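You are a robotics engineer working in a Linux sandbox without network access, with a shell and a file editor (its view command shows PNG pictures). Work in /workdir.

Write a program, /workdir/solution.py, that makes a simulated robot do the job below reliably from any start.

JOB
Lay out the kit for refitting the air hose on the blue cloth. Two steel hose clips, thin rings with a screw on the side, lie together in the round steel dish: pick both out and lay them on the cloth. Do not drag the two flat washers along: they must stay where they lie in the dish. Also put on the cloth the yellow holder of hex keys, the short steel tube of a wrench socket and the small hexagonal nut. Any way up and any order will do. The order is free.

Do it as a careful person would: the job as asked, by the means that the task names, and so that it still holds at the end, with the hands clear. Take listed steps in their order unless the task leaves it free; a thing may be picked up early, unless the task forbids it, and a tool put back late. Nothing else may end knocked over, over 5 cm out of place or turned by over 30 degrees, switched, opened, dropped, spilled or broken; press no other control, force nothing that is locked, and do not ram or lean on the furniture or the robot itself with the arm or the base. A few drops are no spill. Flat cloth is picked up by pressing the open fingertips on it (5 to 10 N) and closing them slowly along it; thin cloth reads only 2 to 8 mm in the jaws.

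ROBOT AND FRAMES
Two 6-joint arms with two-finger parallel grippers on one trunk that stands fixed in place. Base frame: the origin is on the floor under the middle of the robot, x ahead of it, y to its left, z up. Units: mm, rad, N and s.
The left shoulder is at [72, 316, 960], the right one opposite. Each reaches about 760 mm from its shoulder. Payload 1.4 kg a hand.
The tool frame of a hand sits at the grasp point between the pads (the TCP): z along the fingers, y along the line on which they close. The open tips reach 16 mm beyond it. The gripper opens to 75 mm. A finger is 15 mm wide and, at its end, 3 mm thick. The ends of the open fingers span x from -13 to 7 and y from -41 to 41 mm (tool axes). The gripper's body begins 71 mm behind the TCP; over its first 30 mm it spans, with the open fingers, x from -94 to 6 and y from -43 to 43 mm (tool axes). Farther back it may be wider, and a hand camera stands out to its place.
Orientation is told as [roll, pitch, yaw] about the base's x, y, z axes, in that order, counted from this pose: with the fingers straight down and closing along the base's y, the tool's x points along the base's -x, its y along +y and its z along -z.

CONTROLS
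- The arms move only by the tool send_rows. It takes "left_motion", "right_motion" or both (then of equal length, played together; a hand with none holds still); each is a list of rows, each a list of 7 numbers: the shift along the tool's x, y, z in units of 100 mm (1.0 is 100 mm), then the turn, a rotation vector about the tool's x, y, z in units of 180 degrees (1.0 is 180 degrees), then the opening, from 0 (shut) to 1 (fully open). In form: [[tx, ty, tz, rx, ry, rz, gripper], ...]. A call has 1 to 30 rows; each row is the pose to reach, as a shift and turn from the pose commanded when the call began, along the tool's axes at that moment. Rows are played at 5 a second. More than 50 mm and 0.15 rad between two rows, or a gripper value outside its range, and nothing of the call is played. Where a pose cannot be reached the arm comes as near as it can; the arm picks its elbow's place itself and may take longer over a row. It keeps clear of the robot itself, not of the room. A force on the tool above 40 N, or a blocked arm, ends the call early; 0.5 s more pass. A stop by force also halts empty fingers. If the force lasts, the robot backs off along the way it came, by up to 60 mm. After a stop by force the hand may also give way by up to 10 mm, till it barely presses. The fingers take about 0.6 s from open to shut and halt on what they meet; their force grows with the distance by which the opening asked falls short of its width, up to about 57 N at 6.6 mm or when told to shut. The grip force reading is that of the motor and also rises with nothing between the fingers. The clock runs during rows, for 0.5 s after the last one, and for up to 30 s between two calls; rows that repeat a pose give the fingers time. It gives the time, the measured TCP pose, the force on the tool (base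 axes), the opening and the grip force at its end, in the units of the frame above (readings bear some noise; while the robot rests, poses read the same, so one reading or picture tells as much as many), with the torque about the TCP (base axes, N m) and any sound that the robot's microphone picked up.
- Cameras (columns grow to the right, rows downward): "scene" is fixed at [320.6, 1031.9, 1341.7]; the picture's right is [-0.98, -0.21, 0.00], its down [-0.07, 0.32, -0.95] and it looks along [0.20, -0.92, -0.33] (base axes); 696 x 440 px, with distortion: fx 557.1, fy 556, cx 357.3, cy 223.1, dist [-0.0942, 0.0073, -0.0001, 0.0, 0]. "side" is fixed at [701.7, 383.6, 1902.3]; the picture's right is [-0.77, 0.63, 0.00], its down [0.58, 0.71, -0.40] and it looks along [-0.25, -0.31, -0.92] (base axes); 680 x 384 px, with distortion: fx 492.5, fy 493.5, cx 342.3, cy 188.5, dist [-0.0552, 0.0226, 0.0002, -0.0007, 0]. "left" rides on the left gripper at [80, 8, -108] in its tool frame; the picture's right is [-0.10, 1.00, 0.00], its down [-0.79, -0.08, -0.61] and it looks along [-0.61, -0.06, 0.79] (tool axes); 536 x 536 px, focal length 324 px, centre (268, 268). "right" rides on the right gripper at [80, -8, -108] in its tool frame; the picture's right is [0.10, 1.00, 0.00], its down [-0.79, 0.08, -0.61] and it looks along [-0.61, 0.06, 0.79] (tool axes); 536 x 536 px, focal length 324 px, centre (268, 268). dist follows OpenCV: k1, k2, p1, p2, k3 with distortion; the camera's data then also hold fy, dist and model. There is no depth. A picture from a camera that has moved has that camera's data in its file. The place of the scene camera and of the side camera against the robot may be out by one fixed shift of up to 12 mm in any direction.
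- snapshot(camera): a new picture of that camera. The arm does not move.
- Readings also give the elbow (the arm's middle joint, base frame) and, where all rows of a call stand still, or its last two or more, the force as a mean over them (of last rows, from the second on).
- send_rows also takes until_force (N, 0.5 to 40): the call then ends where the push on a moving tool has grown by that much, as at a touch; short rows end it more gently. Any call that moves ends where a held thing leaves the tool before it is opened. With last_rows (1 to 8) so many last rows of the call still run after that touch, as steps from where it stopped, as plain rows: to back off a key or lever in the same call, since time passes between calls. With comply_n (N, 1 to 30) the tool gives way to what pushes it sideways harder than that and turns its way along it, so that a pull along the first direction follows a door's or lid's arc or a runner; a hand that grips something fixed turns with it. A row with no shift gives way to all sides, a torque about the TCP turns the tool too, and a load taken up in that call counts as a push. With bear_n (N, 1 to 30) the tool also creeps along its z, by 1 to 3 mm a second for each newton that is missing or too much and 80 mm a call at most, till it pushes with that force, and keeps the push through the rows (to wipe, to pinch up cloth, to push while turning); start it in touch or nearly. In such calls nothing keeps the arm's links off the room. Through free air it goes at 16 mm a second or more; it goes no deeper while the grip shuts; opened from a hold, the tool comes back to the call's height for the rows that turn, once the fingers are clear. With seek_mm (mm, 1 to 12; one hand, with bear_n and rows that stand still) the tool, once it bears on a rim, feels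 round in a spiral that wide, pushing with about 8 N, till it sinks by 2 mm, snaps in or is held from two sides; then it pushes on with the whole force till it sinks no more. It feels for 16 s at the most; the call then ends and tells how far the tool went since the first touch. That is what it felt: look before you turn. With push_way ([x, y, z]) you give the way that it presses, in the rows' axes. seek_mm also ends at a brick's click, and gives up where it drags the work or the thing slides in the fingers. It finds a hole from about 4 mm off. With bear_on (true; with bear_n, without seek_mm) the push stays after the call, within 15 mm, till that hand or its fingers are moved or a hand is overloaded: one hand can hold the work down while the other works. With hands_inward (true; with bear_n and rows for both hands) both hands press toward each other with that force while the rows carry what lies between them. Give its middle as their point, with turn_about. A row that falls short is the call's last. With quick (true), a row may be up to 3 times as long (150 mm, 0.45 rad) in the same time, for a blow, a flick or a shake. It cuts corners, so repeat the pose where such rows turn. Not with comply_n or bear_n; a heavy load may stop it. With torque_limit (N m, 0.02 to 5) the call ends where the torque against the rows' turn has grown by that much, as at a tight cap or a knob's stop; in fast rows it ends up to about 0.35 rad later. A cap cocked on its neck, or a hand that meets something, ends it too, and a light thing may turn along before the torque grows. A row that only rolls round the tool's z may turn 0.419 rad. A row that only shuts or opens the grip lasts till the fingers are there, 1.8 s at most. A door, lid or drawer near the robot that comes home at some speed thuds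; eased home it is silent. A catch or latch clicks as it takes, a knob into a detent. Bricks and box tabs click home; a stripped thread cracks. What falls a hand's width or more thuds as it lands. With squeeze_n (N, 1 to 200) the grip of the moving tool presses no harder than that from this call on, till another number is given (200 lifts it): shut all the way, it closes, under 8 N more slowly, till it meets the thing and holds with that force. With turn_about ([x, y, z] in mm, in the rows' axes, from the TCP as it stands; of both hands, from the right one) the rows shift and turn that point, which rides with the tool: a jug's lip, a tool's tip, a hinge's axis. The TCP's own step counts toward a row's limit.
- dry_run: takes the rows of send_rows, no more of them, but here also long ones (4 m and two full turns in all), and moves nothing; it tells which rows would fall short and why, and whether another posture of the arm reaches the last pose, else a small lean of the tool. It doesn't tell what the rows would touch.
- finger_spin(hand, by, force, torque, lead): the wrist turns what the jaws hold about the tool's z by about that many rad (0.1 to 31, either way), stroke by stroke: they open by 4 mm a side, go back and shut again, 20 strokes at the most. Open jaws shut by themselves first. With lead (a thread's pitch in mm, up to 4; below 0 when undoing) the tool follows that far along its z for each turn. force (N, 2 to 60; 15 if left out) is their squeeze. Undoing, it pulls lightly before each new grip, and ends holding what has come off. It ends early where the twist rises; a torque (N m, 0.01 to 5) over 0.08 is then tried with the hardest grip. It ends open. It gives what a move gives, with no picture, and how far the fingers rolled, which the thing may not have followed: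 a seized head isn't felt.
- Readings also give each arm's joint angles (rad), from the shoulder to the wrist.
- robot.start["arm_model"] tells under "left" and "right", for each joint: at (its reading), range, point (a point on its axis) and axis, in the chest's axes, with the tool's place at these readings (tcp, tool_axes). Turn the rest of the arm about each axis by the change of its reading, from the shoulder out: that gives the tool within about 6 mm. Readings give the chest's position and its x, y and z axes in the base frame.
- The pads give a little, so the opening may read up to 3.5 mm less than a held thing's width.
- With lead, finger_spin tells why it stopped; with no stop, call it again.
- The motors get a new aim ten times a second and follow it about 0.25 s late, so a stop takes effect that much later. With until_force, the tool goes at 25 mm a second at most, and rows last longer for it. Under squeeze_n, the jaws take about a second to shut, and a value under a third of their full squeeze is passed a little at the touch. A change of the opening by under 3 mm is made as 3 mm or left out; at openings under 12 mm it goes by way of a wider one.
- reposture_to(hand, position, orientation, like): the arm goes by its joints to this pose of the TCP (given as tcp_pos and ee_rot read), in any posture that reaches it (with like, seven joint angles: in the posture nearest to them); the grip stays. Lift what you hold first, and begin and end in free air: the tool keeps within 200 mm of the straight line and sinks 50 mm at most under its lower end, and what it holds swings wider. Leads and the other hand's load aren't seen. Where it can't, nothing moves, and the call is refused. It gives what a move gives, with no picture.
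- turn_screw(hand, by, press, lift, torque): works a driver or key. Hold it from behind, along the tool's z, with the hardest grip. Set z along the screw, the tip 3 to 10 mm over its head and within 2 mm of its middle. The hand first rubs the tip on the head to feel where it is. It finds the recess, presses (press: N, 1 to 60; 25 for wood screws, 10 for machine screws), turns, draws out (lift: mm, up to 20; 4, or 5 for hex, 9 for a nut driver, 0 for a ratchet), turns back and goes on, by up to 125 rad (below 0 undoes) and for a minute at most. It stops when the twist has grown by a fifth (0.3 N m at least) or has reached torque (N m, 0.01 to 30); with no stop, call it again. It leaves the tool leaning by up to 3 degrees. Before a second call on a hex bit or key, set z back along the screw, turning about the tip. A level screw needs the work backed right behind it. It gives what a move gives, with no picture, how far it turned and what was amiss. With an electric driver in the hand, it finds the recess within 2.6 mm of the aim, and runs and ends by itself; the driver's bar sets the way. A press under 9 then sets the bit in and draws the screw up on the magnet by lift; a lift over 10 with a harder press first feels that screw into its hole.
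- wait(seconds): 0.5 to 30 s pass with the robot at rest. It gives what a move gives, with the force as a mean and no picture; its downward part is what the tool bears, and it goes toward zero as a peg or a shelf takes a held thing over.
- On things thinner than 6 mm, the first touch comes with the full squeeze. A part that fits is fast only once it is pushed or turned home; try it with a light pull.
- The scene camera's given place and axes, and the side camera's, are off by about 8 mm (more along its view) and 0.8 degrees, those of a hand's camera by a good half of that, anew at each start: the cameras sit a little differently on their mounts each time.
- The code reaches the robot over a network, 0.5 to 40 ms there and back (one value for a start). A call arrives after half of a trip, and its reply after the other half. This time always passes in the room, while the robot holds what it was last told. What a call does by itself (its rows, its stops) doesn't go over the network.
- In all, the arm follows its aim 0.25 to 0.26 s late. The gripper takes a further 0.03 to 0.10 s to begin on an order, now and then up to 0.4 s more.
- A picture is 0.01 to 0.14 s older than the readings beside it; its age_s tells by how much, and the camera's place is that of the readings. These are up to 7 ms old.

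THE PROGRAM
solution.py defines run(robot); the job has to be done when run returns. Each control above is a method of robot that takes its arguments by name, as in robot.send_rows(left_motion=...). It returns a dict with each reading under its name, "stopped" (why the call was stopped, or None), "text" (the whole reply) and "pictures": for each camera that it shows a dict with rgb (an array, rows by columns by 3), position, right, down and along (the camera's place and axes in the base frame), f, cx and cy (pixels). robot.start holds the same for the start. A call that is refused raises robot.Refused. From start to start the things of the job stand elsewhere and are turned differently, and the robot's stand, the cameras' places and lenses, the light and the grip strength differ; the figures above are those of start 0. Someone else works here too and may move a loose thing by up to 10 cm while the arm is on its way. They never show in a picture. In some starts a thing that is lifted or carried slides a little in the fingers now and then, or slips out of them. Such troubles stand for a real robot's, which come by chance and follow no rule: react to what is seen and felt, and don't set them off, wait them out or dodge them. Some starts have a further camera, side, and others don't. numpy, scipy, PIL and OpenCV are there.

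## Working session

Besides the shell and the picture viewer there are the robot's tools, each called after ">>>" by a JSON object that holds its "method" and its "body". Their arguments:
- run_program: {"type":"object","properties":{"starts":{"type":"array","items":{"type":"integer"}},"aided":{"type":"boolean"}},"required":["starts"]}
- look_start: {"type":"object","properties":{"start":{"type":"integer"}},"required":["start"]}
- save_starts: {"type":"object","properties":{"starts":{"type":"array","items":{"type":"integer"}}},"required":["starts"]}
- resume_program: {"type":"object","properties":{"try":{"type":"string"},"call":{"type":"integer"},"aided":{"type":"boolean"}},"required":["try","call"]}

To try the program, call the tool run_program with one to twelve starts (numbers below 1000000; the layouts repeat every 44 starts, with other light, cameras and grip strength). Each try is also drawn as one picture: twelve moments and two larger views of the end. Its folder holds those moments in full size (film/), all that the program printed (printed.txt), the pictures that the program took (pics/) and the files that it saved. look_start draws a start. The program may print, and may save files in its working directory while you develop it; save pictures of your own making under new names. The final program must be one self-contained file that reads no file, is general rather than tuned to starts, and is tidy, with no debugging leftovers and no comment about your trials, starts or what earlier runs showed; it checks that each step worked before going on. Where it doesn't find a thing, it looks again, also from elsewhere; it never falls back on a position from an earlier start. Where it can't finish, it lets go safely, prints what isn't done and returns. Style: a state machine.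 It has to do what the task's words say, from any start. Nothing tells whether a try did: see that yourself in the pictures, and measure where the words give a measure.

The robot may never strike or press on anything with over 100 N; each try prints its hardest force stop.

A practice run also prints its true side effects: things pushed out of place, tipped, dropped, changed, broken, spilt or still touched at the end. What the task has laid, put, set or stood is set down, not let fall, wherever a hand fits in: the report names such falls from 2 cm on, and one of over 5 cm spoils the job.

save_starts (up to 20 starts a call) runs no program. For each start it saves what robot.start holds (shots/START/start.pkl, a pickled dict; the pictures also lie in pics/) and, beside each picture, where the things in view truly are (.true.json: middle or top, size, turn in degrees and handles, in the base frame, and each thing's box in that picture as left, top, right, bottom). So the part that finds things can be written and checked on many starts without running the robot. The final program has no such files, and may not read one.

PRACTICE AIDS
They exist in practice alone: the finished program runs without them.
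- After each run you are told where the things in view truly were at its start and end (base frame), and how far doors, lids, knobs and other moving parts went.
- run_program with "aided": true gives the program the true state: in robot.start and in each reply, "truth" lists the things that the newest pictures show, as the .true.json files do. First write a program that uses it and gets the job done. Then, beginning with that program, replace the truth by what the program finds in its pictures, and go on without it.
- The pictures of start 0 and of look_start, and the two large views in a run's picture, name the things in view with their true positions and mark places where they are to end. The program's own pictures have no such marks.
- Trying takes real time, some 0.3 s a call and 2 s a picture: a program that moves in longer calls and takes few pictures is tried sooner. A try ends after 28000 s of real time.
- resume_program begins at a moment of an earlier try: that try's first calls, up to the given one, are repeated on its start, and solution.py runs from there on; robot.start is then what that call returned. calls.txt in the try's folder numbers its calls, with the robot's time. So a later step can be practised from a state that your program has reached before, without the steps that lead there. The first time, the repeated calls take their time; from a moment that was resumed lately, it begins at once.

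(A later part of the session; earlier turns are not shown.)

View /workdir/mine/m0.png

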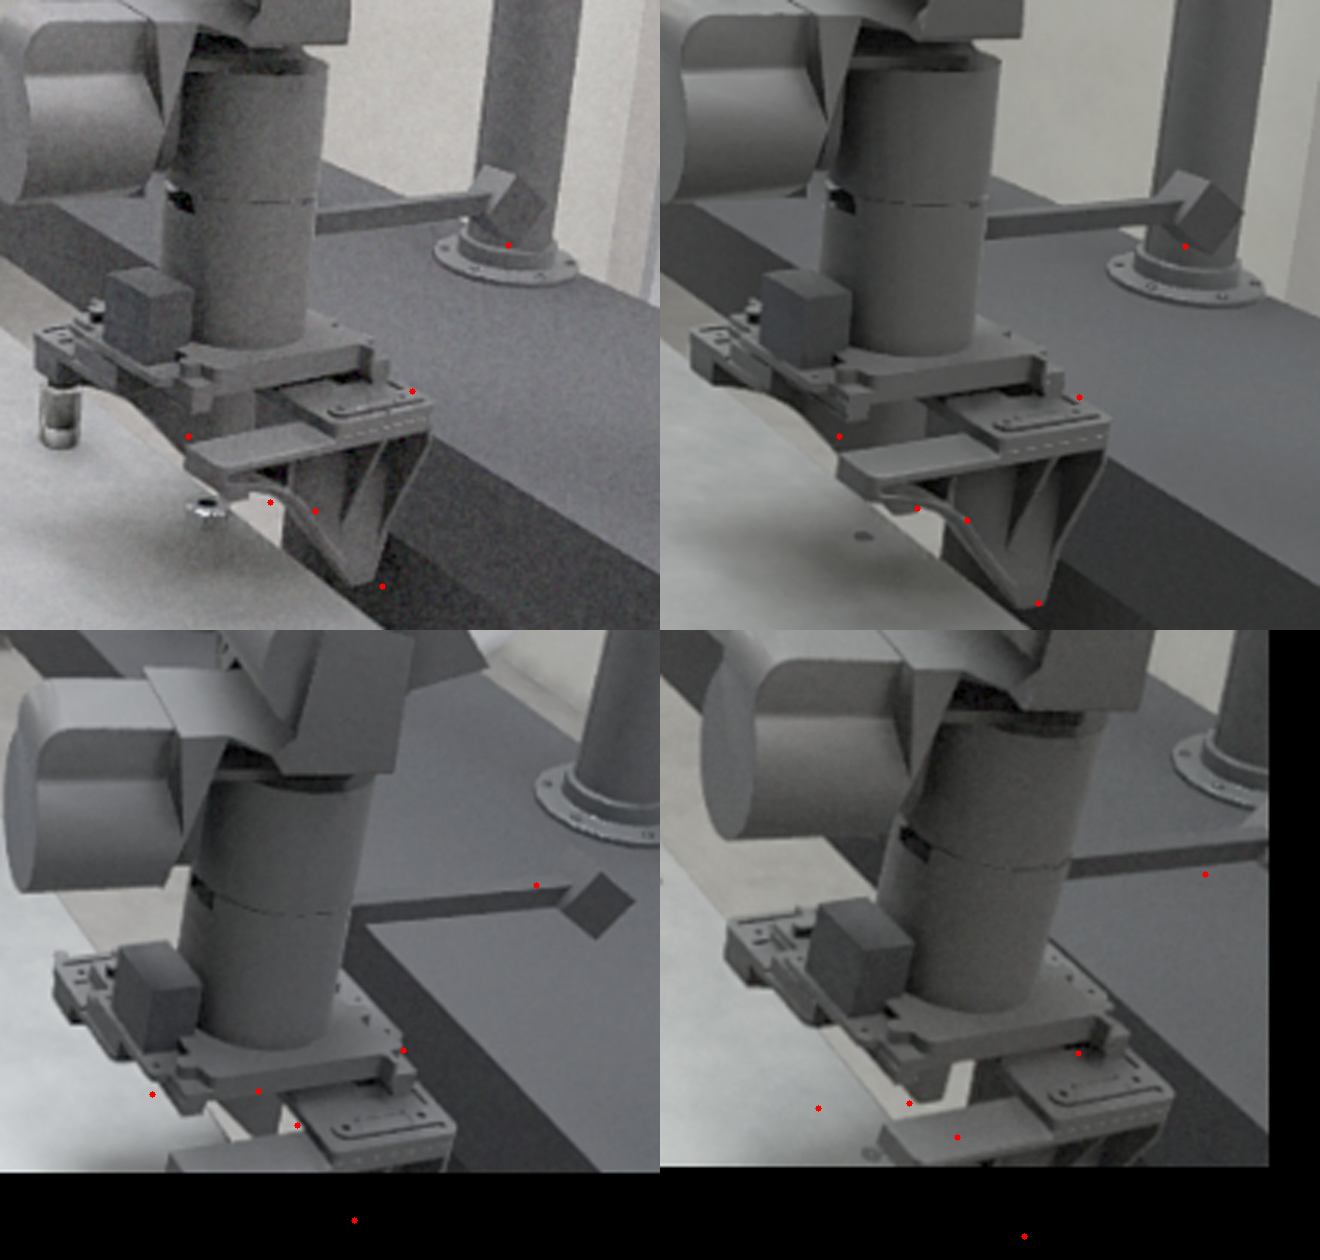

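```bash
cd /workdir; mkdir -p src; cat > src/a_core.py <<'E'
import cv2
import numpy as np
from scipy.optimize import least_squares
from scipy.spatial.transform import Rotation

BENCH_Z = 880.0
FULL_OPENING = 75.0
TIP = np.array([6.0, 0.0, 16.0])
FINGERS_DOWN = np.diag([-1.0, 1.0, -1.0])
UP = np.array([0.0, 0.0, 1.0])
rad = np.radians


def turn(rotation_vector):
    return Rotation.from_rotvec(rotation_vector).as_matrix()


def turn_between(a, b):
    """The rotation vector, in a's own axes, that takes the axes a to b."""
    return Rotation.from_matrix(a.T @ b).as_rotvec()


def hand_axes(yaw, lean, roll=0.0):
    """Tool axes of a hand that faces yaw, leans forward by lean and is rolled about its heading."""
    angles = np.stack(np.broadcast_arrays(yaw, roll, -np.asarray(lean)), -1)
    return Rotation.from_euler("ZXY", angles).as_matrix() @ FINGERS_DOWN


def heading(angle):
    angle = np.asarray(angle, float)
    return np.stack([np.cos(angle), np.sin(angle), np.zeros_like(angle)], -1)


def dot(a, b):
    return np.sum(a * b, axis=-1)


def norm(a):
    return np.linalg.norm(a, axis=-1)


class Kinematics:
    """Closed-form joint angles of one arm; a pose is a fingertip place and the tool's axes."""

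    def __init__(self, start, side):
        model = start["arm_model"][side]
        real = [i for i, axis in enumerate(model["axis"]) if any(axis)]
        chest = np.array(start["chest axes"]).T
        points = np.array(model["point"])[real] @ chest.T + start["chest position"]
        axes = np.array(model["axis"])[real] @ chest.T
        tool = Rotation.from_matrix(chest @ np.array(model["tool_axes"]).T).as_matrix()
        tip = chest @ model["tcp"] + start["chest position"] + tool @ TIP
        wrist = points[5] + axes[5] * dot(points[4] - points[5], axes[5])
        self.base = np.array([points[0][0], points[0][1], points[1][2]])
        self.wrist_in_tool = tool.T @ (wrist - tip)
        self.shoulder_out = norm(points[1] - self.base)
        self.links = norm(np.diff([points[1], points[2], points[3], wrist], axis=0))
        angles, own_axes, _ = self.solve(tip, tool)
        ends = np.array(model["range"])[real] - np.array(model["at"])[real, None]
        self.limits = np.sort(angles[:, None] + ends * np.sign(dot(own_axes, axes))[:, None], axis=1)
        self.limits[2, 0] = 0.0

    def solve(self, tip, tool):
        """Joint angles (the elbow's is 0 when stretched), joint axes and points on those axes."""
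        upper, fore, last = self.links
        wrist = tip + tool @ self.wrist_in_tool
        away = wrist - self.base
        swing = np.arctan2(away[..., 1], away[..., 0])
        out, across = heading(swing), heading(swing + np.pi / 2)
        x, y, z = np.moveaxis(tool, -1, 0)
        pitch = np.arctan2(dot(z, out), z[..., 2]) % (2 * np.pi)
        link = out * np.sin(pitch)[..., None] + UP * np.cos(pitch)[..., None]
        shoulder = self.base + out * self.shoulder_out
        span = wrist - last * link - shoulder
        bend = np.arccos(np.clip((dot(span, span) - upper**2 - fore**2) / (2 * upper * fore), -1, 1))
        rise = np.arctan2(dot(span, out), span[..., 2]) - np.arctan2(fore * np.sin(bend), upper + fore * np.cos(bend))
        elbow = shoulder + upper * (out * np.sin(rise)[..., None] + UP * np.cos(rise)[..., None])
        fifth = np.cross(across, link)
        angles = [swing, rise, bend, pitch - rise - bend, -np.arcsin(np.clip(dot(z, across), -1, 1)),
                  np.arctan2(-dot(fifth, y), dot(fifth, x))]
        axes = np.broadcast_arrays(UP, across, across, across, fifth, z)
        points = np.broadcast_arrays(self.base, shoulder, elbow, shoulder + span, wrist, wrist)
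        return np.stack(angles, -1), np.stack(axes, -2), np.stack(points, -2)

    def reaches(self, tip, tool, bend=0.45, margin=0.08):
        angles = self.solve(tip, tool)[0]
        inside = (angles > self.limits[:, 0] + margin) & (angles < self.limits[:, 1] - margin)
        return inside.all(-1) & (angles[..., 2] > bend)

    def jacobian(self, tip, tool):
        """Shift (rows 0-2) and turn (rows 3-5) of the fingertips per radian of each joint."""
        _, axes, points = self.solve(tip, tool)
        return np.vstack([np.cross(axes, tip - points).T, axes.T])

    def bearing(self, place):
        away = np.asarray(place) - self.base
        return np.arctan2(away[..., 1], away[..., 0])
E
cat > t_kin.py <<'E'
exec(open('src/a_core.py').read())
import pickle,kin
np.set_printoptions(precision=3,suppress=True,linewidth=160)
L=pickle.load(open('runs/005_start7/log.pkl','rb'))
for h in('left','right'):
    K=Kinematics(L[0],h); print(K.links,K.wrist_in_tool,K.shoulder_out,K.limits.T)
    D=[]
    for l in L[::3]:
        R=Rotation.from_euler('xyz',l[h+'_ee_rot']).as_matrix()@FINGERS_DOWN
        a=K.solve(np.array(l[h+'_tcp_pos'])+R@TIP,R)[0]; q=np.array(l[h+'_joint angles'])[kin.IDX]
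        D.append(np.r_[a-q,a+q])
    print(np.std(D,0),np.mean(D,0))
print(hand_axes(0.3,0.5,0.1)-kin.tool(0.3,0.5,0.1))
print(K.reaches(np.array([[600,-200,880.]]*3),hand_axes(np.zeros(3),np.radians([10,25,40]))))
E
python3 t_kin.py
```

```text
[264.036 252.224  73.981] [ -49.994    0.077 -182.29 ] 19.964969321288724 [[-3.019 -1.535  0.    -1.296 -1.536 -2.059]
 [ 2.583  2.06   2.814  1.776  1.536  2.06 ]]
[0.381 0.001 0.002 0.001 0.39  0.724 0.001 0.564 0.814 0.376 0.001 0.001] [-0.679  0.001 -0.241  0.24  -1.665 -0.431 -0.     0.631  2.481  2.737  1.571 -0.001]
[263.99  252.27   74.039] [ -50.087   -0.005 -182.269] 19.964969321288724 [[-2.583 -1.536  0.    -1.296 -1.536 -2.06 ]
 [ 3.019  2.06   2.814  1.776  1.536  2.059]]
[0.001 0.001 0.002 0.002 0.001 0.001 0.355 0.529 0.868 0.513 0.211 0.435] [-0.     0.    -0.241  0.241 -1.571 -0.001  0.7    0.645  2.399  2.711  1.566  0.059]
[[ 0.  0.  0.]
 [ 0. -0. -0.]
 [ 0. -0.  0.]]
[False  True  True]
```

```bash
cd /workdir; cat > src/b_arm.py <<'E'


def angles_of(tool, near_yaw):
    """Yaw (the one nearest to near_yaw), lean and roll of the tool's axes."""
    yaw, roll, back = Rotation.from_matrix(tool @ FINGERS_DOWN).as_euler("ZXY")
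    return np.array([near_yaw + (yaw - near_yaw + np.pi) % (2 * np.pi) - np.pi, -back, roll])


class Arm(Kinematics):
    """One arm. Its poses are [x, y, z, yaw, lean, roll] of the fingertips, corrected by what its camera saw."""

    def __init__(self, robot, side):
        super().__init__(robot.start, side)
        self.robot, self.side = robot, side
        self.reading = robot.start
        self.offsets = np.zeros(6)
        self.opening = FULL_OPENING
        self.command = self.read_pose()
        self.camera_shift = np.zeros(3)
        self.stopped = None

    def read_pose(self):
        tool = Rotation.from_euler("xyz", self.reading[self.side + "_ee_rot"]).as_matrix() @ FINGERS_DOWN
        return self.reading[self.side + "_tcp_pos"] + tool @ TIP, tool

    def corrected(self, tip, tool, sign=1):
        error = self.jacobian(tip, tool) @ self.offsets * sign
        return tip + error[:3], turn(error[3:]) @ tool

    def as_read(self, pose):
        tip, tool = pose[:3], hand_axes(*pose[3:])
        guess = self.corrected(tip, tool, -1)
        error = self.jacobian(*guess) @ self.offsets
        return tip - error[:3], turn(-error[3:]) @ tool

    def as_pose(self, tip, tool):
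        tip, tool = self.corrected(tip, tool)
        return np.r_[tip, angles_of(tool, self.bearing(tip))]

    @property
    def pose(self):
        return self.as_pose(*self.read_pose())

    @property
    def aim(self):
        return self.as_pose(*self.command)

    @property
    def width(self):
        return self.reading[self.side + "_grip_width"]

    def play(self, poses, **options):
        """Sends poses (as read) as rows; False if the call was stopped."""
        for first in range(0, len(poses), 30):
            tip0, tool0 = self.command
            rows = [[*(tool0.T @ (tip - tool @ TIP - tip0) + TIP) / 100, *turn_between(tool0, tool) / np.pi,
                     self.opening / FULL_OPENING] for tip, tool in poses[first:first + 30]]
            self.reading = self.robot.send_rows(**{self.side + "_motion": np.array(rows).tolist()}, **options)
            self.command = poses[first:first + 30][-1]
            self.stopped = self.reading["stopped"]
            if self.stopped or norm(self.read_pose()[0] - self.command[0]) > 20:
                self.command = self.read_pose()
            if self.stopped:
                return False
        return True

    def move(self, *waypoints, step=40.0, **options):
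        """Goes through the waypoints in straight lines, by at most step mm a row."""
        poses, here = [], self.aim
        for there in waypoints:
            there = np.array(there, float)
            rows = max(1, np.ceil(norm(there[:3] - here[:3]) / step), np.ceil(np.abs(there[3:] - here[3:]).sum() / 0.13))
            poses += [self.as_read(here + (there - here) * k / rows) for k in range(1, int(rows) + 1)]
            here = there
        return self.play(poses, **options)

    def set_opening(self, opening, **options):
        self.opening = float(np.clip(opening, 0, FULL_OPENING))
        return self.play([self.command] * 2, **options)
E
cat > src/x_log.py <<'E'


import pickle, time
class Logged:
    def __init__(s, robot):
        s.r = robot; s.start = robot.start; s.Refused = robot.Refused; s.log = []; s.tag = 'start'; s.last = {}; s.note('start', {}, robot.start)
    def note(s, name, kw, rep):
        d = {k: v for k, v in rep.items() if k not in ('text', 'pictures')}
        if name != 'snapshot': s.last = dict(d); s.last.pop('truth', None)
        d = {**s.last, **d}
        d['pictures'] = {c: {**p, 'rgb': cv2.imencode('.png', p['rgb'])[1]} for c, p in rep.get('pictures', {}).items()} if name != 'start' else {}
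        d['call'] = name; d['kw'] = kw; d['tag'] = s.tag; d['text'] = rep.get('text', '')[:300]
        s.log.append(d)
    def __getattr__(s, name):
        f = getattr(s.r, name)
        def g(**kw):
            rep = f(**kw); s.note(name, kw, rep); return rep
        return g
    def save(s):
        pickle.dump(s.log, open('log.pkl', 'wb'))
E
cat > exp3.py <<'E'

def view_pose(arm, target, distance, lean, swing=0.0):
    yaw = arm.bearing(target) + swing
    for lean in np.arange(lean, rad(60), rad(2)):
        tool = hand_axes(yaw, lean)
        ray = tool @ np.array([-np.sin(rad(16)), 0, np.cos(rad(16))])
        tip = target - ray * distance - tool @ (np.array([80, 0, -108]) - TIP)
        if arm.reaches(tip, tool, 0.35): return np.r_[tip, yaw, lean, 0]

def run(robot):
    robot = Logged(robot)
    A = {h: Arm(robot, h) for h in ('left', 'right')}
    T = robot.start['truth']; get = lambda n: [t for t in T if t['name'] == n]
    rng = np.random.default_rng(int(robot.start['pictures']['scene']['position'][0] * 10) % 100000)
    try:
        park = {}
        for h, a in A.items():
            s = 1 if h == 'left' else -1
            p = a.aim; park[h] = np.r_[a.base[:2] + heading(s * rad(40))[:2] * 270, 1040, s * rad(40), rad(15), 0]
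            a.move(p + [-8, 0, 110, 0, 0, 0], park[h])
        for h, a in A.items():
            s = 1 if h == 'left' else -1
            for r, lean, azs in ((380, 20, (38, -2, -42)), (580, 32, (-35, -2, 30))):
                for az in azs:
                    t = a.base + heading(s * rad(az)) * r; t[2] = BENCH_Z
                    robot.tag = 'survey'; a.move(view_pose(a, t, 330, rad(lean))); robot.snapshot(camera=h)
                    for t in robot.log[-1]['truth']:
                        if not any(u['name'] == t['name'] and u['centre'] == t['centre'] for u in T): T.append(t)
            C = np.array(get('shop cloth')[0]['centre'])
            if norm((C - a.base)[:2]) < 800:
                robot.tag = 'cloth'; a.move(view_pose(a, C, 330, rad(25))); robot.snapshot(camera=h)
            for name in ('hose clip', 'nut', 'socket', 'hex key set'):
                t = get(name)[rng.integers(len(get(name)))]; c = np.array(t['centre']); c[2] = t['foot_top_z'][0]
                r = norm((c - a.base)[:2])
                if r > (670 if name == 'hex key set' and h == 'right' else 605): continue
                robot.tag = name; sw = rng.uniform(-0.5, 0.5); yaw = a.bearing(c) + sw
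                if abs(c[1] - a.base[1]) > 450: continue
                a.move(view_pose(a, c, 230, rad(20), sw)); robot.snapshot(camera=h)
                for lean in np.arange(rad(rng.uniform(10, 25)), rad(48), rad(2)):
                    if a.reaches(c, hand_axes(yaw, lean)) and a.reaches(c + UP * 70, hand_axes(yaw, lean), 0.3): break
                else: continue
                a.opening = {'hose clip': 22, 'nut': 40, 'socket': 42, 'hex key set': 65}[name]
                for dz in (70, {'hose clip': 32, 'nut': 26, 'socket': 46, 'hex key set': 46}[name]):
                    a.move(np.r_[c + UP * dz, yaw, lean, 0], step=25); robot.snapshot(camera=h)
                a.opening = 75; a.move(np.r_[c + UP * 80, yaw, lean, 0])
            if TOUCH:
                G = np.array([[x, a.base[1] + y, BENCH_Z] for x in range(420, 560, 20) for y in range(-200, 200, 20)])
                O = np.array([t['centre'] for t in T if t['centre'][2] > 870]); rr = np.array([140 if t['name'] == 'shop cloth' else max(t.get('size', [0])) / 2 for t in T if t['centre'][2] > 870])
                g = G[(norm((G[:, None] - O)[..., :2]) - rr).min(1).argmax()]
                yaw = a.bearing(g); lean = rad(30); P = lambda z: np.r_[g + UP * z, yaw, lean, 0]
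                robot.tag = 'go'; a.opening = 40; a.move(P(90), P(20))
                robot.tag = 'steps'
                for z in range(16, -21, -4): a.move(P(z))
                robot.tag = 'go'; a.move(P(25))
                for f in (4, 8):
                    robot.tag = 'until%d' % f; a.move(P(-20), step=5, until_force=f)
                    robot.tag = 'go'; a.move(a.aim + [0, 0, 25, 0, 0, 0]); a.move(P(25))
                a.move(P(14)); robot.tag = 'bear'
                try: a.play([a.command] * 8, bear_n=4, push_way=(a.command[1].T @ -UP).tolist())
                except robot.Refused as e: print(e)
                a.command = a.read_pose(); robot.tag = 'go'; a.opening = 75; a.move(P(90))
            a.move(park[h])
    finally:
        robot.save()
E
(cat src/a_core.py src/b_arm.py src/x_log.py exp3.py; echo TOUCH=True) > solution.py
```

```text
(no output)
```

>>> {"method": "run_program", "body": {"starts": [0,2,4], "aided": true}}

```text
start 0: the program ran to its end; ended at 96 s after 102 calls; force stops 0; side effects: none; picture: runs/006_start0/film.png
truly, at the start (base frame, mm): hose clip middle [550.0, 280.0, 900.0], turned -90.0 degrees; shop cloth middle [600.0, 100.0, 881.0], its own corners [[491.0, 188.0, 881.0], [513.0, -9.0, 881.0], [710.0, 11.0, 883.0], [689.0, 210.0, 881.0]], 100% lying open; hose clip middle [550.0, 322.0, 900.0], turned -90.0 degrees; nut middle [379.0, 223.0, 884.0], turned -162.0 degrees; socket middle [403.0, 153.0, 894.0], turned 52.0 degrees; hex key set middle [618.0, -79.0, 894.0], turned 176.0 degrees; washer middle [590.0, 300.0, 895.0], turned -90.0 degrees; washer middle [510.0, 290.0, 895.0], turned -90.0 degrees; cross-head screwdriver middle [642.0, -268.0, 893.0], turned -82.0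 degrees; lid middle [530.0, -220.0, 537.0], turned -80.0 degrees; steel parts dish middle [550.0, 300.0, 901.0], turned -90.0 degrees; torch middle [720.0, -280.0, 902.0], turned -78.0 degrees; data key middle [681.0, 600.0, 907.0], slid to -0.0 (shut 0.0, open 2.0)
truly, at the end (base frame, mm): hose clip middle [550.0, 280.0, 900.0], turned -90.0 degrees; shop cloth middle [600.0, 100.0, 881.0], its own corners [[491.0, 188.0, 881.0], [513.0, -9.0, 881.0], [710.0, 11.0, 883.0], [689.0, 210.0, 881.0]], 100% lying open; hose clip middle [550.0, 322.0, 900.0], turned -90.0 degrees; nut middle [379.0, 223.0, 884.0], turned -162.0 degrees; socket middle [403.0, 153.0, 894.0], turned 52.0 degrees; hex key set middle [546.0, -71.0, 894.0], turned 176.0 degrees; washer middle [590.0, 300.0, 895.0], turned -90.0 degrees; washer middle [510.0, 290.0, 895.0], turned -90.0 degrees; steel parts dish middle [550.0, 300.0, 901.0], turned -90.0 degrees; cross-head screwdriver middle [642.0, -268.0, 893.0], turned -82.0 degrees
truly, parts that move: data key slides from 0 (shut) to 2 (open) mm: -0 at the start, -0 to -0 on the way, -0 at the end; erase key slides from 0 (shut) to 2 (open) mm: -0 at the start, -0 to -0 on the way, -0 at the end; read key slides from 0 (shut) to 2 (open) mm: -0 at the start, -0 to -0 on the way, -0 at the end

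start 2: the program ran to its end; ended at 110 s after 116 calls; force stops 1, the hardest at 40 N; side effects: none; picture: runs/006_start2/film.png
truly, at the start (base frame, mm): hose clip middle [550.0, -20.0, 900.0], turned -90.0 degrees; shop cloth middle [600.0, -200.0, 881.0], its own corners [[491.0, -112.0, 881.0], [513.0, -309.0, 881.0], [710.0, -289.0, 883.0], [689.0, -90.0, 881.0]], 100% lying open; hose clip middle [550.0, 22.0, 900.0], turned -90.0 degrees; nut middle [424.0, 115.0, 884.0], turned -96.0 degrees; socket middle [453.0, -283.0, 894.0], turned 36.0 degrees; hex key set middle [438.0, -468.0, 894.0], turned 10.0 degrees; washer middle [590.0, 0.0, 895.0], turned -90.0 degrees; washer middle [510.0, -10.0, 895.0], turned -90.0 degrees; steel parts dish middle [550.0, 0.0, 901.0], turned -90.0 degrees; data key middle [681.0, 300.0, 907.0], slid to -0.0 (shut 0.0, open 2.0); erase key middle [711.0, 283.0, 907.0], slid to -0.0 (shut 0.0, open 2.0); fault code reader middle [723.0, 300.0, 891.0], turned -90.0 degrees
truly, at the end (base frame, mm): hose clip middle [550.0, -20.0, 900.0], turned -90.0 degrees; shop cloth middle [600.0, -200.0, 881.0], its own corners [[491.0, -112.0, 881.0], [513.0, -309.0, 881.0], [710.0, -289.0, 883.0], [689.0, -90.0, 881.0]], 100% lying open; hose clip middle [550.0, 22.0, 900.0], turned -90.0 degrees; nut middle [424.0, 115.0, 884.0], turned -96.0 degrees; socket middle [453.0, -283.0, 894.0], turned 36.0 degrees; hex key set middle [438.0, -468.0, 894.0], turned 10.0 degrees; washer middle [590.0, 0.0, 895.0], turned -90.0 degrees; washer middle [510.0, -10.0, 895.0], turned -90.0 degrees; cross-head screwdriver middle [642.0, -568.0, 893.0], turned -82.0 degrees
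truly, parts that move: data key slides from 0 (shut) to 2 (open) mm: -0 at the start, -0 to -0 on the way, -0 at the end; erase key slides from 0 (shut) to 2 (open) mm: -0 at the start, -0 to -0 on the way, -0 at the end; read key slides from 0 (shut) to 2 (open) mm: -0 at the start, -0 to -0 on the way, -0 at the end

start 4: the program ran to its end; ended at 111 s after 116 calls; force stops 0; side effects: none; picture: runs/006_start4/film.png
truly, at the start (base frame, mm): hose clip middle [550.0, 30.0, 900.0], turned -90.0 degrees; shop cloth middle [600.0, -150.0, 881.0], its own corners [[491.0, -62.0, 881.0], [513.0, -259.0, 881.0], [710.0, -239.0, 883.0], [689.0, -40.0, 881.0]], 100% lying open; hose clip middle [550.0, 72.0, 900.0], turned -90.0 degrees; nut middle [394.0, -49.0, 884.0], turned 167.0 degrees; socket middle [403.0, -128.0, 894.0], turned -91.0 degrees; hex key set middle [452.0, -438.0, 894.0], turned -36.0 degrees; washer middle [590.0, 50.0, 895.0], turned -90.0 degrees; washer middle [510.0, 40.0, 895.0], turned -90.0 degrees; steel parts dish middle [550.0, 50.0, 901.0], turned -90.0 degrees; data key middle [681.0, 350.0, 907.0], slid to -0.0 (shut 0.0, open 2.0); erase key middle [711.0, 333.0, 907.0], slid to -0.0 (shut 0.0, open 2.0); fault code reader middle [723.0, 350.0, 891.0], turned -90.0 degrees
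truly, at the end (base frame, mm): hose clip middle [550.0, 30.0, 900.0], turned -90.0 degrees; shop cloth middle [600.0, -150.0, 881.0], its own corners [[491.0, -62.0, 881.0], [513.0, -259.0, 881.0], [710.0, -239.0, 883.0], [689.0, -40.0, 881.0]], 100% lying open; hose clip middle [550.0, 72.0, 900.0], turned -90.0 degrees; nut middle [394.0, -49.0, 884.0], turned 167.0 degrees; socket middle [403.0, -128.0, 894.0], turned -91.0 degrees; hex key set middle [452.0, -438.0, 894.0], turned -36.0 degrees; washer middle [590.0, 50.0, 895.0], turned -90.0 degrees; washer middle [510.0, 40.0, 895.0], turned -90.0 degrees; cross-head screwdriver middle [642.0, -518.0, 893.0], turned -82.0 degrees
truly, parts that move: data key slides from 0 (shut) to 2 (open) mm: -0 at the start, -0 to -0 on the way, -0 at the end; erase key slides from 0 (shut) to 2 (open) mm: -0 at the start, -0 to -0 on the way, -0 at the end; read key slides from 0 (shut) to 2 (open) mm: -0 at the start, -0 to -0 on the way, -0 at the end
```

```bash
cd /workdir; cat > ana4.py <<'E'
exec(open('src/a_core.py').read())
import pickle,sys
np.set_printoptions(precision=1,suppress=True,linewidth=200)
for f in sys.argv[1:]:
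    L=pickle.load(open(f+'/log.pkl','rb')); print(f)
    row={}
    for i,l in enumerate(L):
        if l['call']!='send_rows': continue
        h='left' if 'left_motion' in l['kw'] else 'right'
        R=Rotation.from_euler('xyz',l[h+'_ee_rot']).as_matrix()@FINGERS_DOWN; tip=l[h+'_tcp_pos']+R@TIP
        if l['tag']=='steps': row.setdefault(h,[]).append('%.1f/%.0f'%(tip[2]-880,l[h+'_contact_force'][2]))
        elif l['tag'][:4] in('unti','bear') or l['stopped']: print(h,l['tag'],tip,l[h+'_contact_force'],l['stopped'])
    for h in row: print(h,*row[h])
    prev=None
    for i,l in enumerate(L):
        for t in l.get('truth',[]):
            if t['name']=='hex key set':
                if prev is not None and t['centre']!=prev: print('moved at',i,l['tag'],l['call'],l['right_tcp_pos'],prev,t['centre'],'before',L[i-2]['right_tcp_pos'])
                prev=t['centre']
E
python3 ana4.py runs/006_start*
```

```text
runs/006_start0
left until4 [417.4 478.2 884.3] [-1.3, -1.1, -0.6] stopped in row 2 (left hand): the force on the tool changed by as much as was asked; the commanded pose now lies on the row's line, as far along as the tool got
left until8 [422.  481.1 884.8] [4.4, 1.4, 1.5] stopped in row 8 (left hand): the force on the tool changed by as much as was asked; the commanded pose now lies on the row's line, as far along as the tool got
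left bear [420.7 481.  883.8] [-0.7, -0.8, 6.7] None
right until4 [ 416.8 -498.2  882.6] [-2.7, 1.0, -0.6] stopped in row 3 (right hand): the force on the tool changed by as much as was asked; the commanded pose now lies on the row's line, as far along as the tool got
right until8 [ 423.4 -501.5  882.7] [0.5, 0.0, 1.6] stopped in row 9 (right hand): the force on the tool changed by as much as was asked; the commanded pose now lies on the row's line, as far along as the tool got
right bear [ 420.2 -500.2  882.1] [0.2, -0.7, 7.2] None
left 21.8/2 17.5/2 13.7/1 9.7/3 4.5/2 3.7/5 3.4/7 3.1/10 2.8/12 2.5/14
right 22.9/2 19.4/2 15.7/1 11.4/1 6.9/3 2.6/2 2.3/5 2.1/10 1.9/10 1.5/13
moved at 76 hex key set send_rows [610.9, -77.6, 971.4] [618.0, -79.0, 894.0] [558.0, -73.0, 894.0] before [567.4, -92.6, 987.7]
moved at 77 hex key set snapshot [610.9, -77.6, 971.4] [558.0, -73.0, 894.0] [554.0, -72.0, 894.0] before [567.4, -92.6, 987.7]
moved at 78 hex key set send_rows [610.7, -79.2, 930.7] [554.0, -72.0, 894.0] [546.0, -71.0, 894.0] before [610.9, -77.6, 971.4]
runs/006_start2
left until4 [422.1 480.5 891.5] [-0.9, -0.7, 0.3] stopped in row 4 (left hand): the force on the tool changed by as much as was asked; the commanded pose now lies on the row's line, as far along as the tool got
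left until8 [419.  481.5 891.5] [1.5, -0.7, 0.9] stopped in row 6 (left hand): the force on the tool changed by as much as was asked; the commanded pose now lies on the row's line, as far along as the tool got
left bear [421.1 481.1 890.9] [0.3, 1.0, 5.9] None
right until4 [ 538.8 -400.9  885.6] [0.5, 0.2, 1.3] stopped in row 3 (right hand): the force on the tool changed by as much as was asked; the commanded pose now lies on the row's line, as far along as the tool got
right until8 [ 540.6 -400.6  885.9] [-0.4, 0.8, 1.1] stopped in row 6 (right hand): the force on the tool changed by as much as was asked; the commanded pose now lies on the row's line, as far along as the tool got
right bear [ 540.5 -399.1  885.6] [3.2, -1.0, 5.1] None
left 21.4/2 17.4/1 14.1/1 11.0/3 10.6/6 10.3/9 10.1/10 9.7/13 7.5/24 10.9/6
right 22.1/2 18.8/2 13.9/3 10.6/2 6.5/2 5.6/4 5.1/8 4.7/9 4.4/10 2.5/19
runs/006_start4
left until4 [419.1 480.2 872.8] [-2.7, -1.4, 0.3] stopped in row 9 (left hand): the force on the tool changed by as much as was asked; the commanded pose now lies on the row's line, as far along as the tool got
left until8 [421.3 481.1 872.6] [-4.1, -2.6, -0.7] stopped in row 9 (left hand): the force on the tool changed by as much as was asked; the commanded pose now lies on the row's line, as far along as the tool got
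left bear [420.3 480.  875. ] [-1.1, -0.7, 1.8] None
right until4 [ 418.2 -300.8  877.7] [-1.7, 0.0, -0.5] stopped in row 8 (right hand): the force on the tool changed by as much as was asked; the commanded pose now lies on the row's line, as far along as the tool got
right until8 [ 421.6 -299.8  877.8] [0.1, 0.9, 0.9] stopped in row 9 (right hand): the force on the tool changed by as much as was asked; the commanded pose now lies on the row's line, as far along as the tool got
right bear [ 420.2 -299.5  877.5] [-1.6, -0.2, 5.9] None
left 21.2/2 17.1/2 13.6/2 9.0/2 5.1/2 1.1/2 -3.2/2 -7.2/2 -7.4/4 -7.6/8
right 18.9/1 15.5/2 11.8/2 7.5/2 3.5/2 -0.5/2 -2.4/6 -2.6/8 -2.8/10 -3.0/13
```

```bash
cd /workdir; cat > mont.py <<'E'
import cv2,numpy as np
def montage(ims,cols,path,scale=1):
    ims=[cv2.resize(i,None,fx=scale,fy=scale,interpolation=cv2.INTER_AREA if scale<1 else cv2.INTER_CUBIC) for i in ims]
    H=max(i.shape[0] for i in ims);W=max(i.shape[1] for i in ims)
    ims=[cv2.copyMakeBorder(i,0,H-i.shape[0],0,W-i.shape[1],0) for i in ims]
    while len(ims)%cols: ims.append(ims[0]*0)
    cv2.imwrite(path,np.vstack([np.hstack(ims[i:i+cols]) for i in range(0,len(ims),cols)])[...,::-1])
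E
python3 -c "
import pickle,cv2
from mont import *
L=pickle.load(open('runs/006_start0/log.pkl','rb'))
ims=[cv2.imdecode(p['rgb'],1)[:400] for l in L for p in l['pictures'].values()]
print(len(ims)); montage(ims,6,'mine/m0.png',0.6)
"
```

```text
26
```

View /workdir/mine/m0.png

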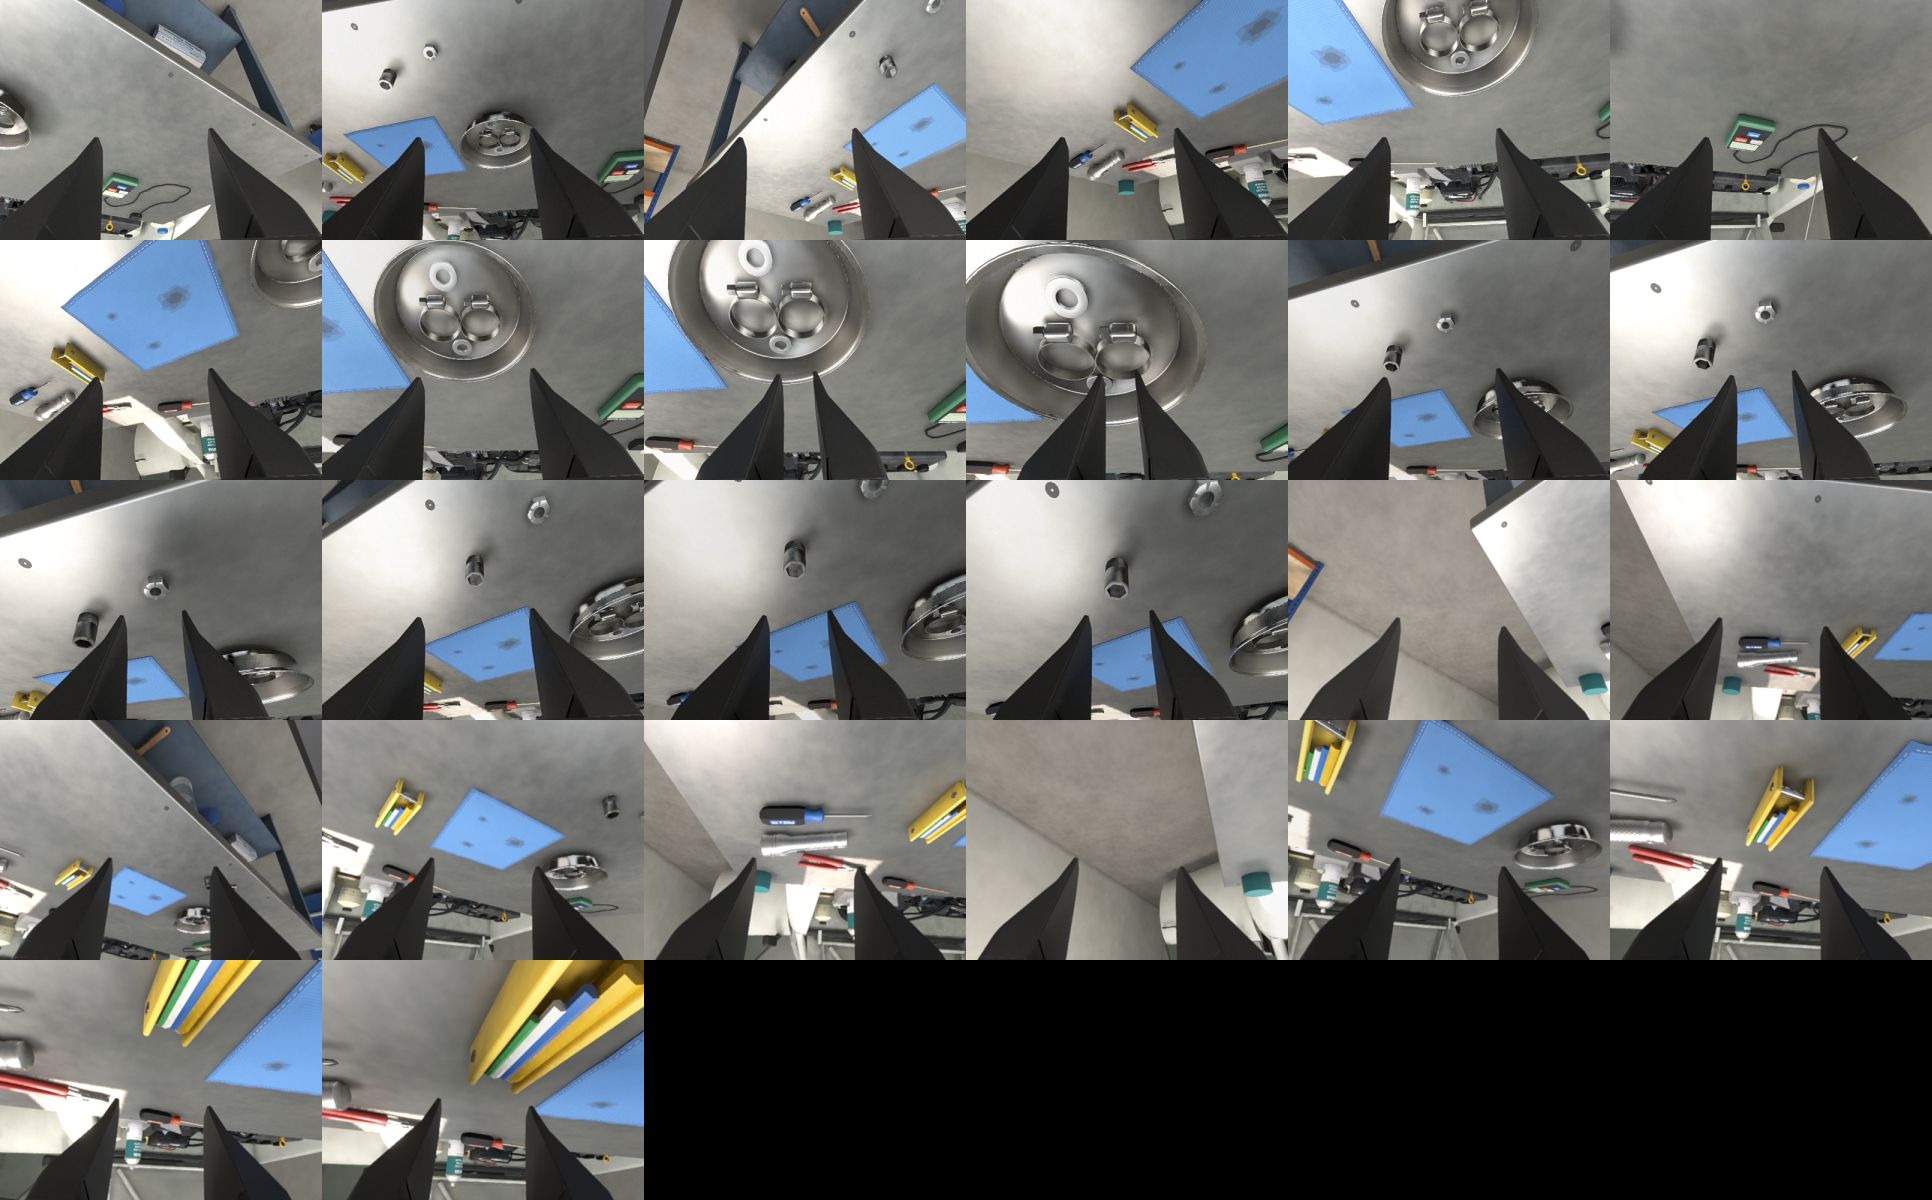

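```bash
cd /workdir; python3 - <<'E'
s=open('exp3.py').read()
a=s.index("                robot.tag = 'steps'"); b=s.index("a.opening = 75; a.move(P(90))")
s=s[:a]+"                robot.tag = 'until4'; a.move(P(-20), step=5, until_force=4); robot.tag = 'go'\n                "+s[b:]
open('exp3.py','w').write(s)
E
(cat src/a_core.py src/b_arm.py src/x_log.py exp3.py; echo TOUCH=True) > solution.py
```

```text
(no output)
```

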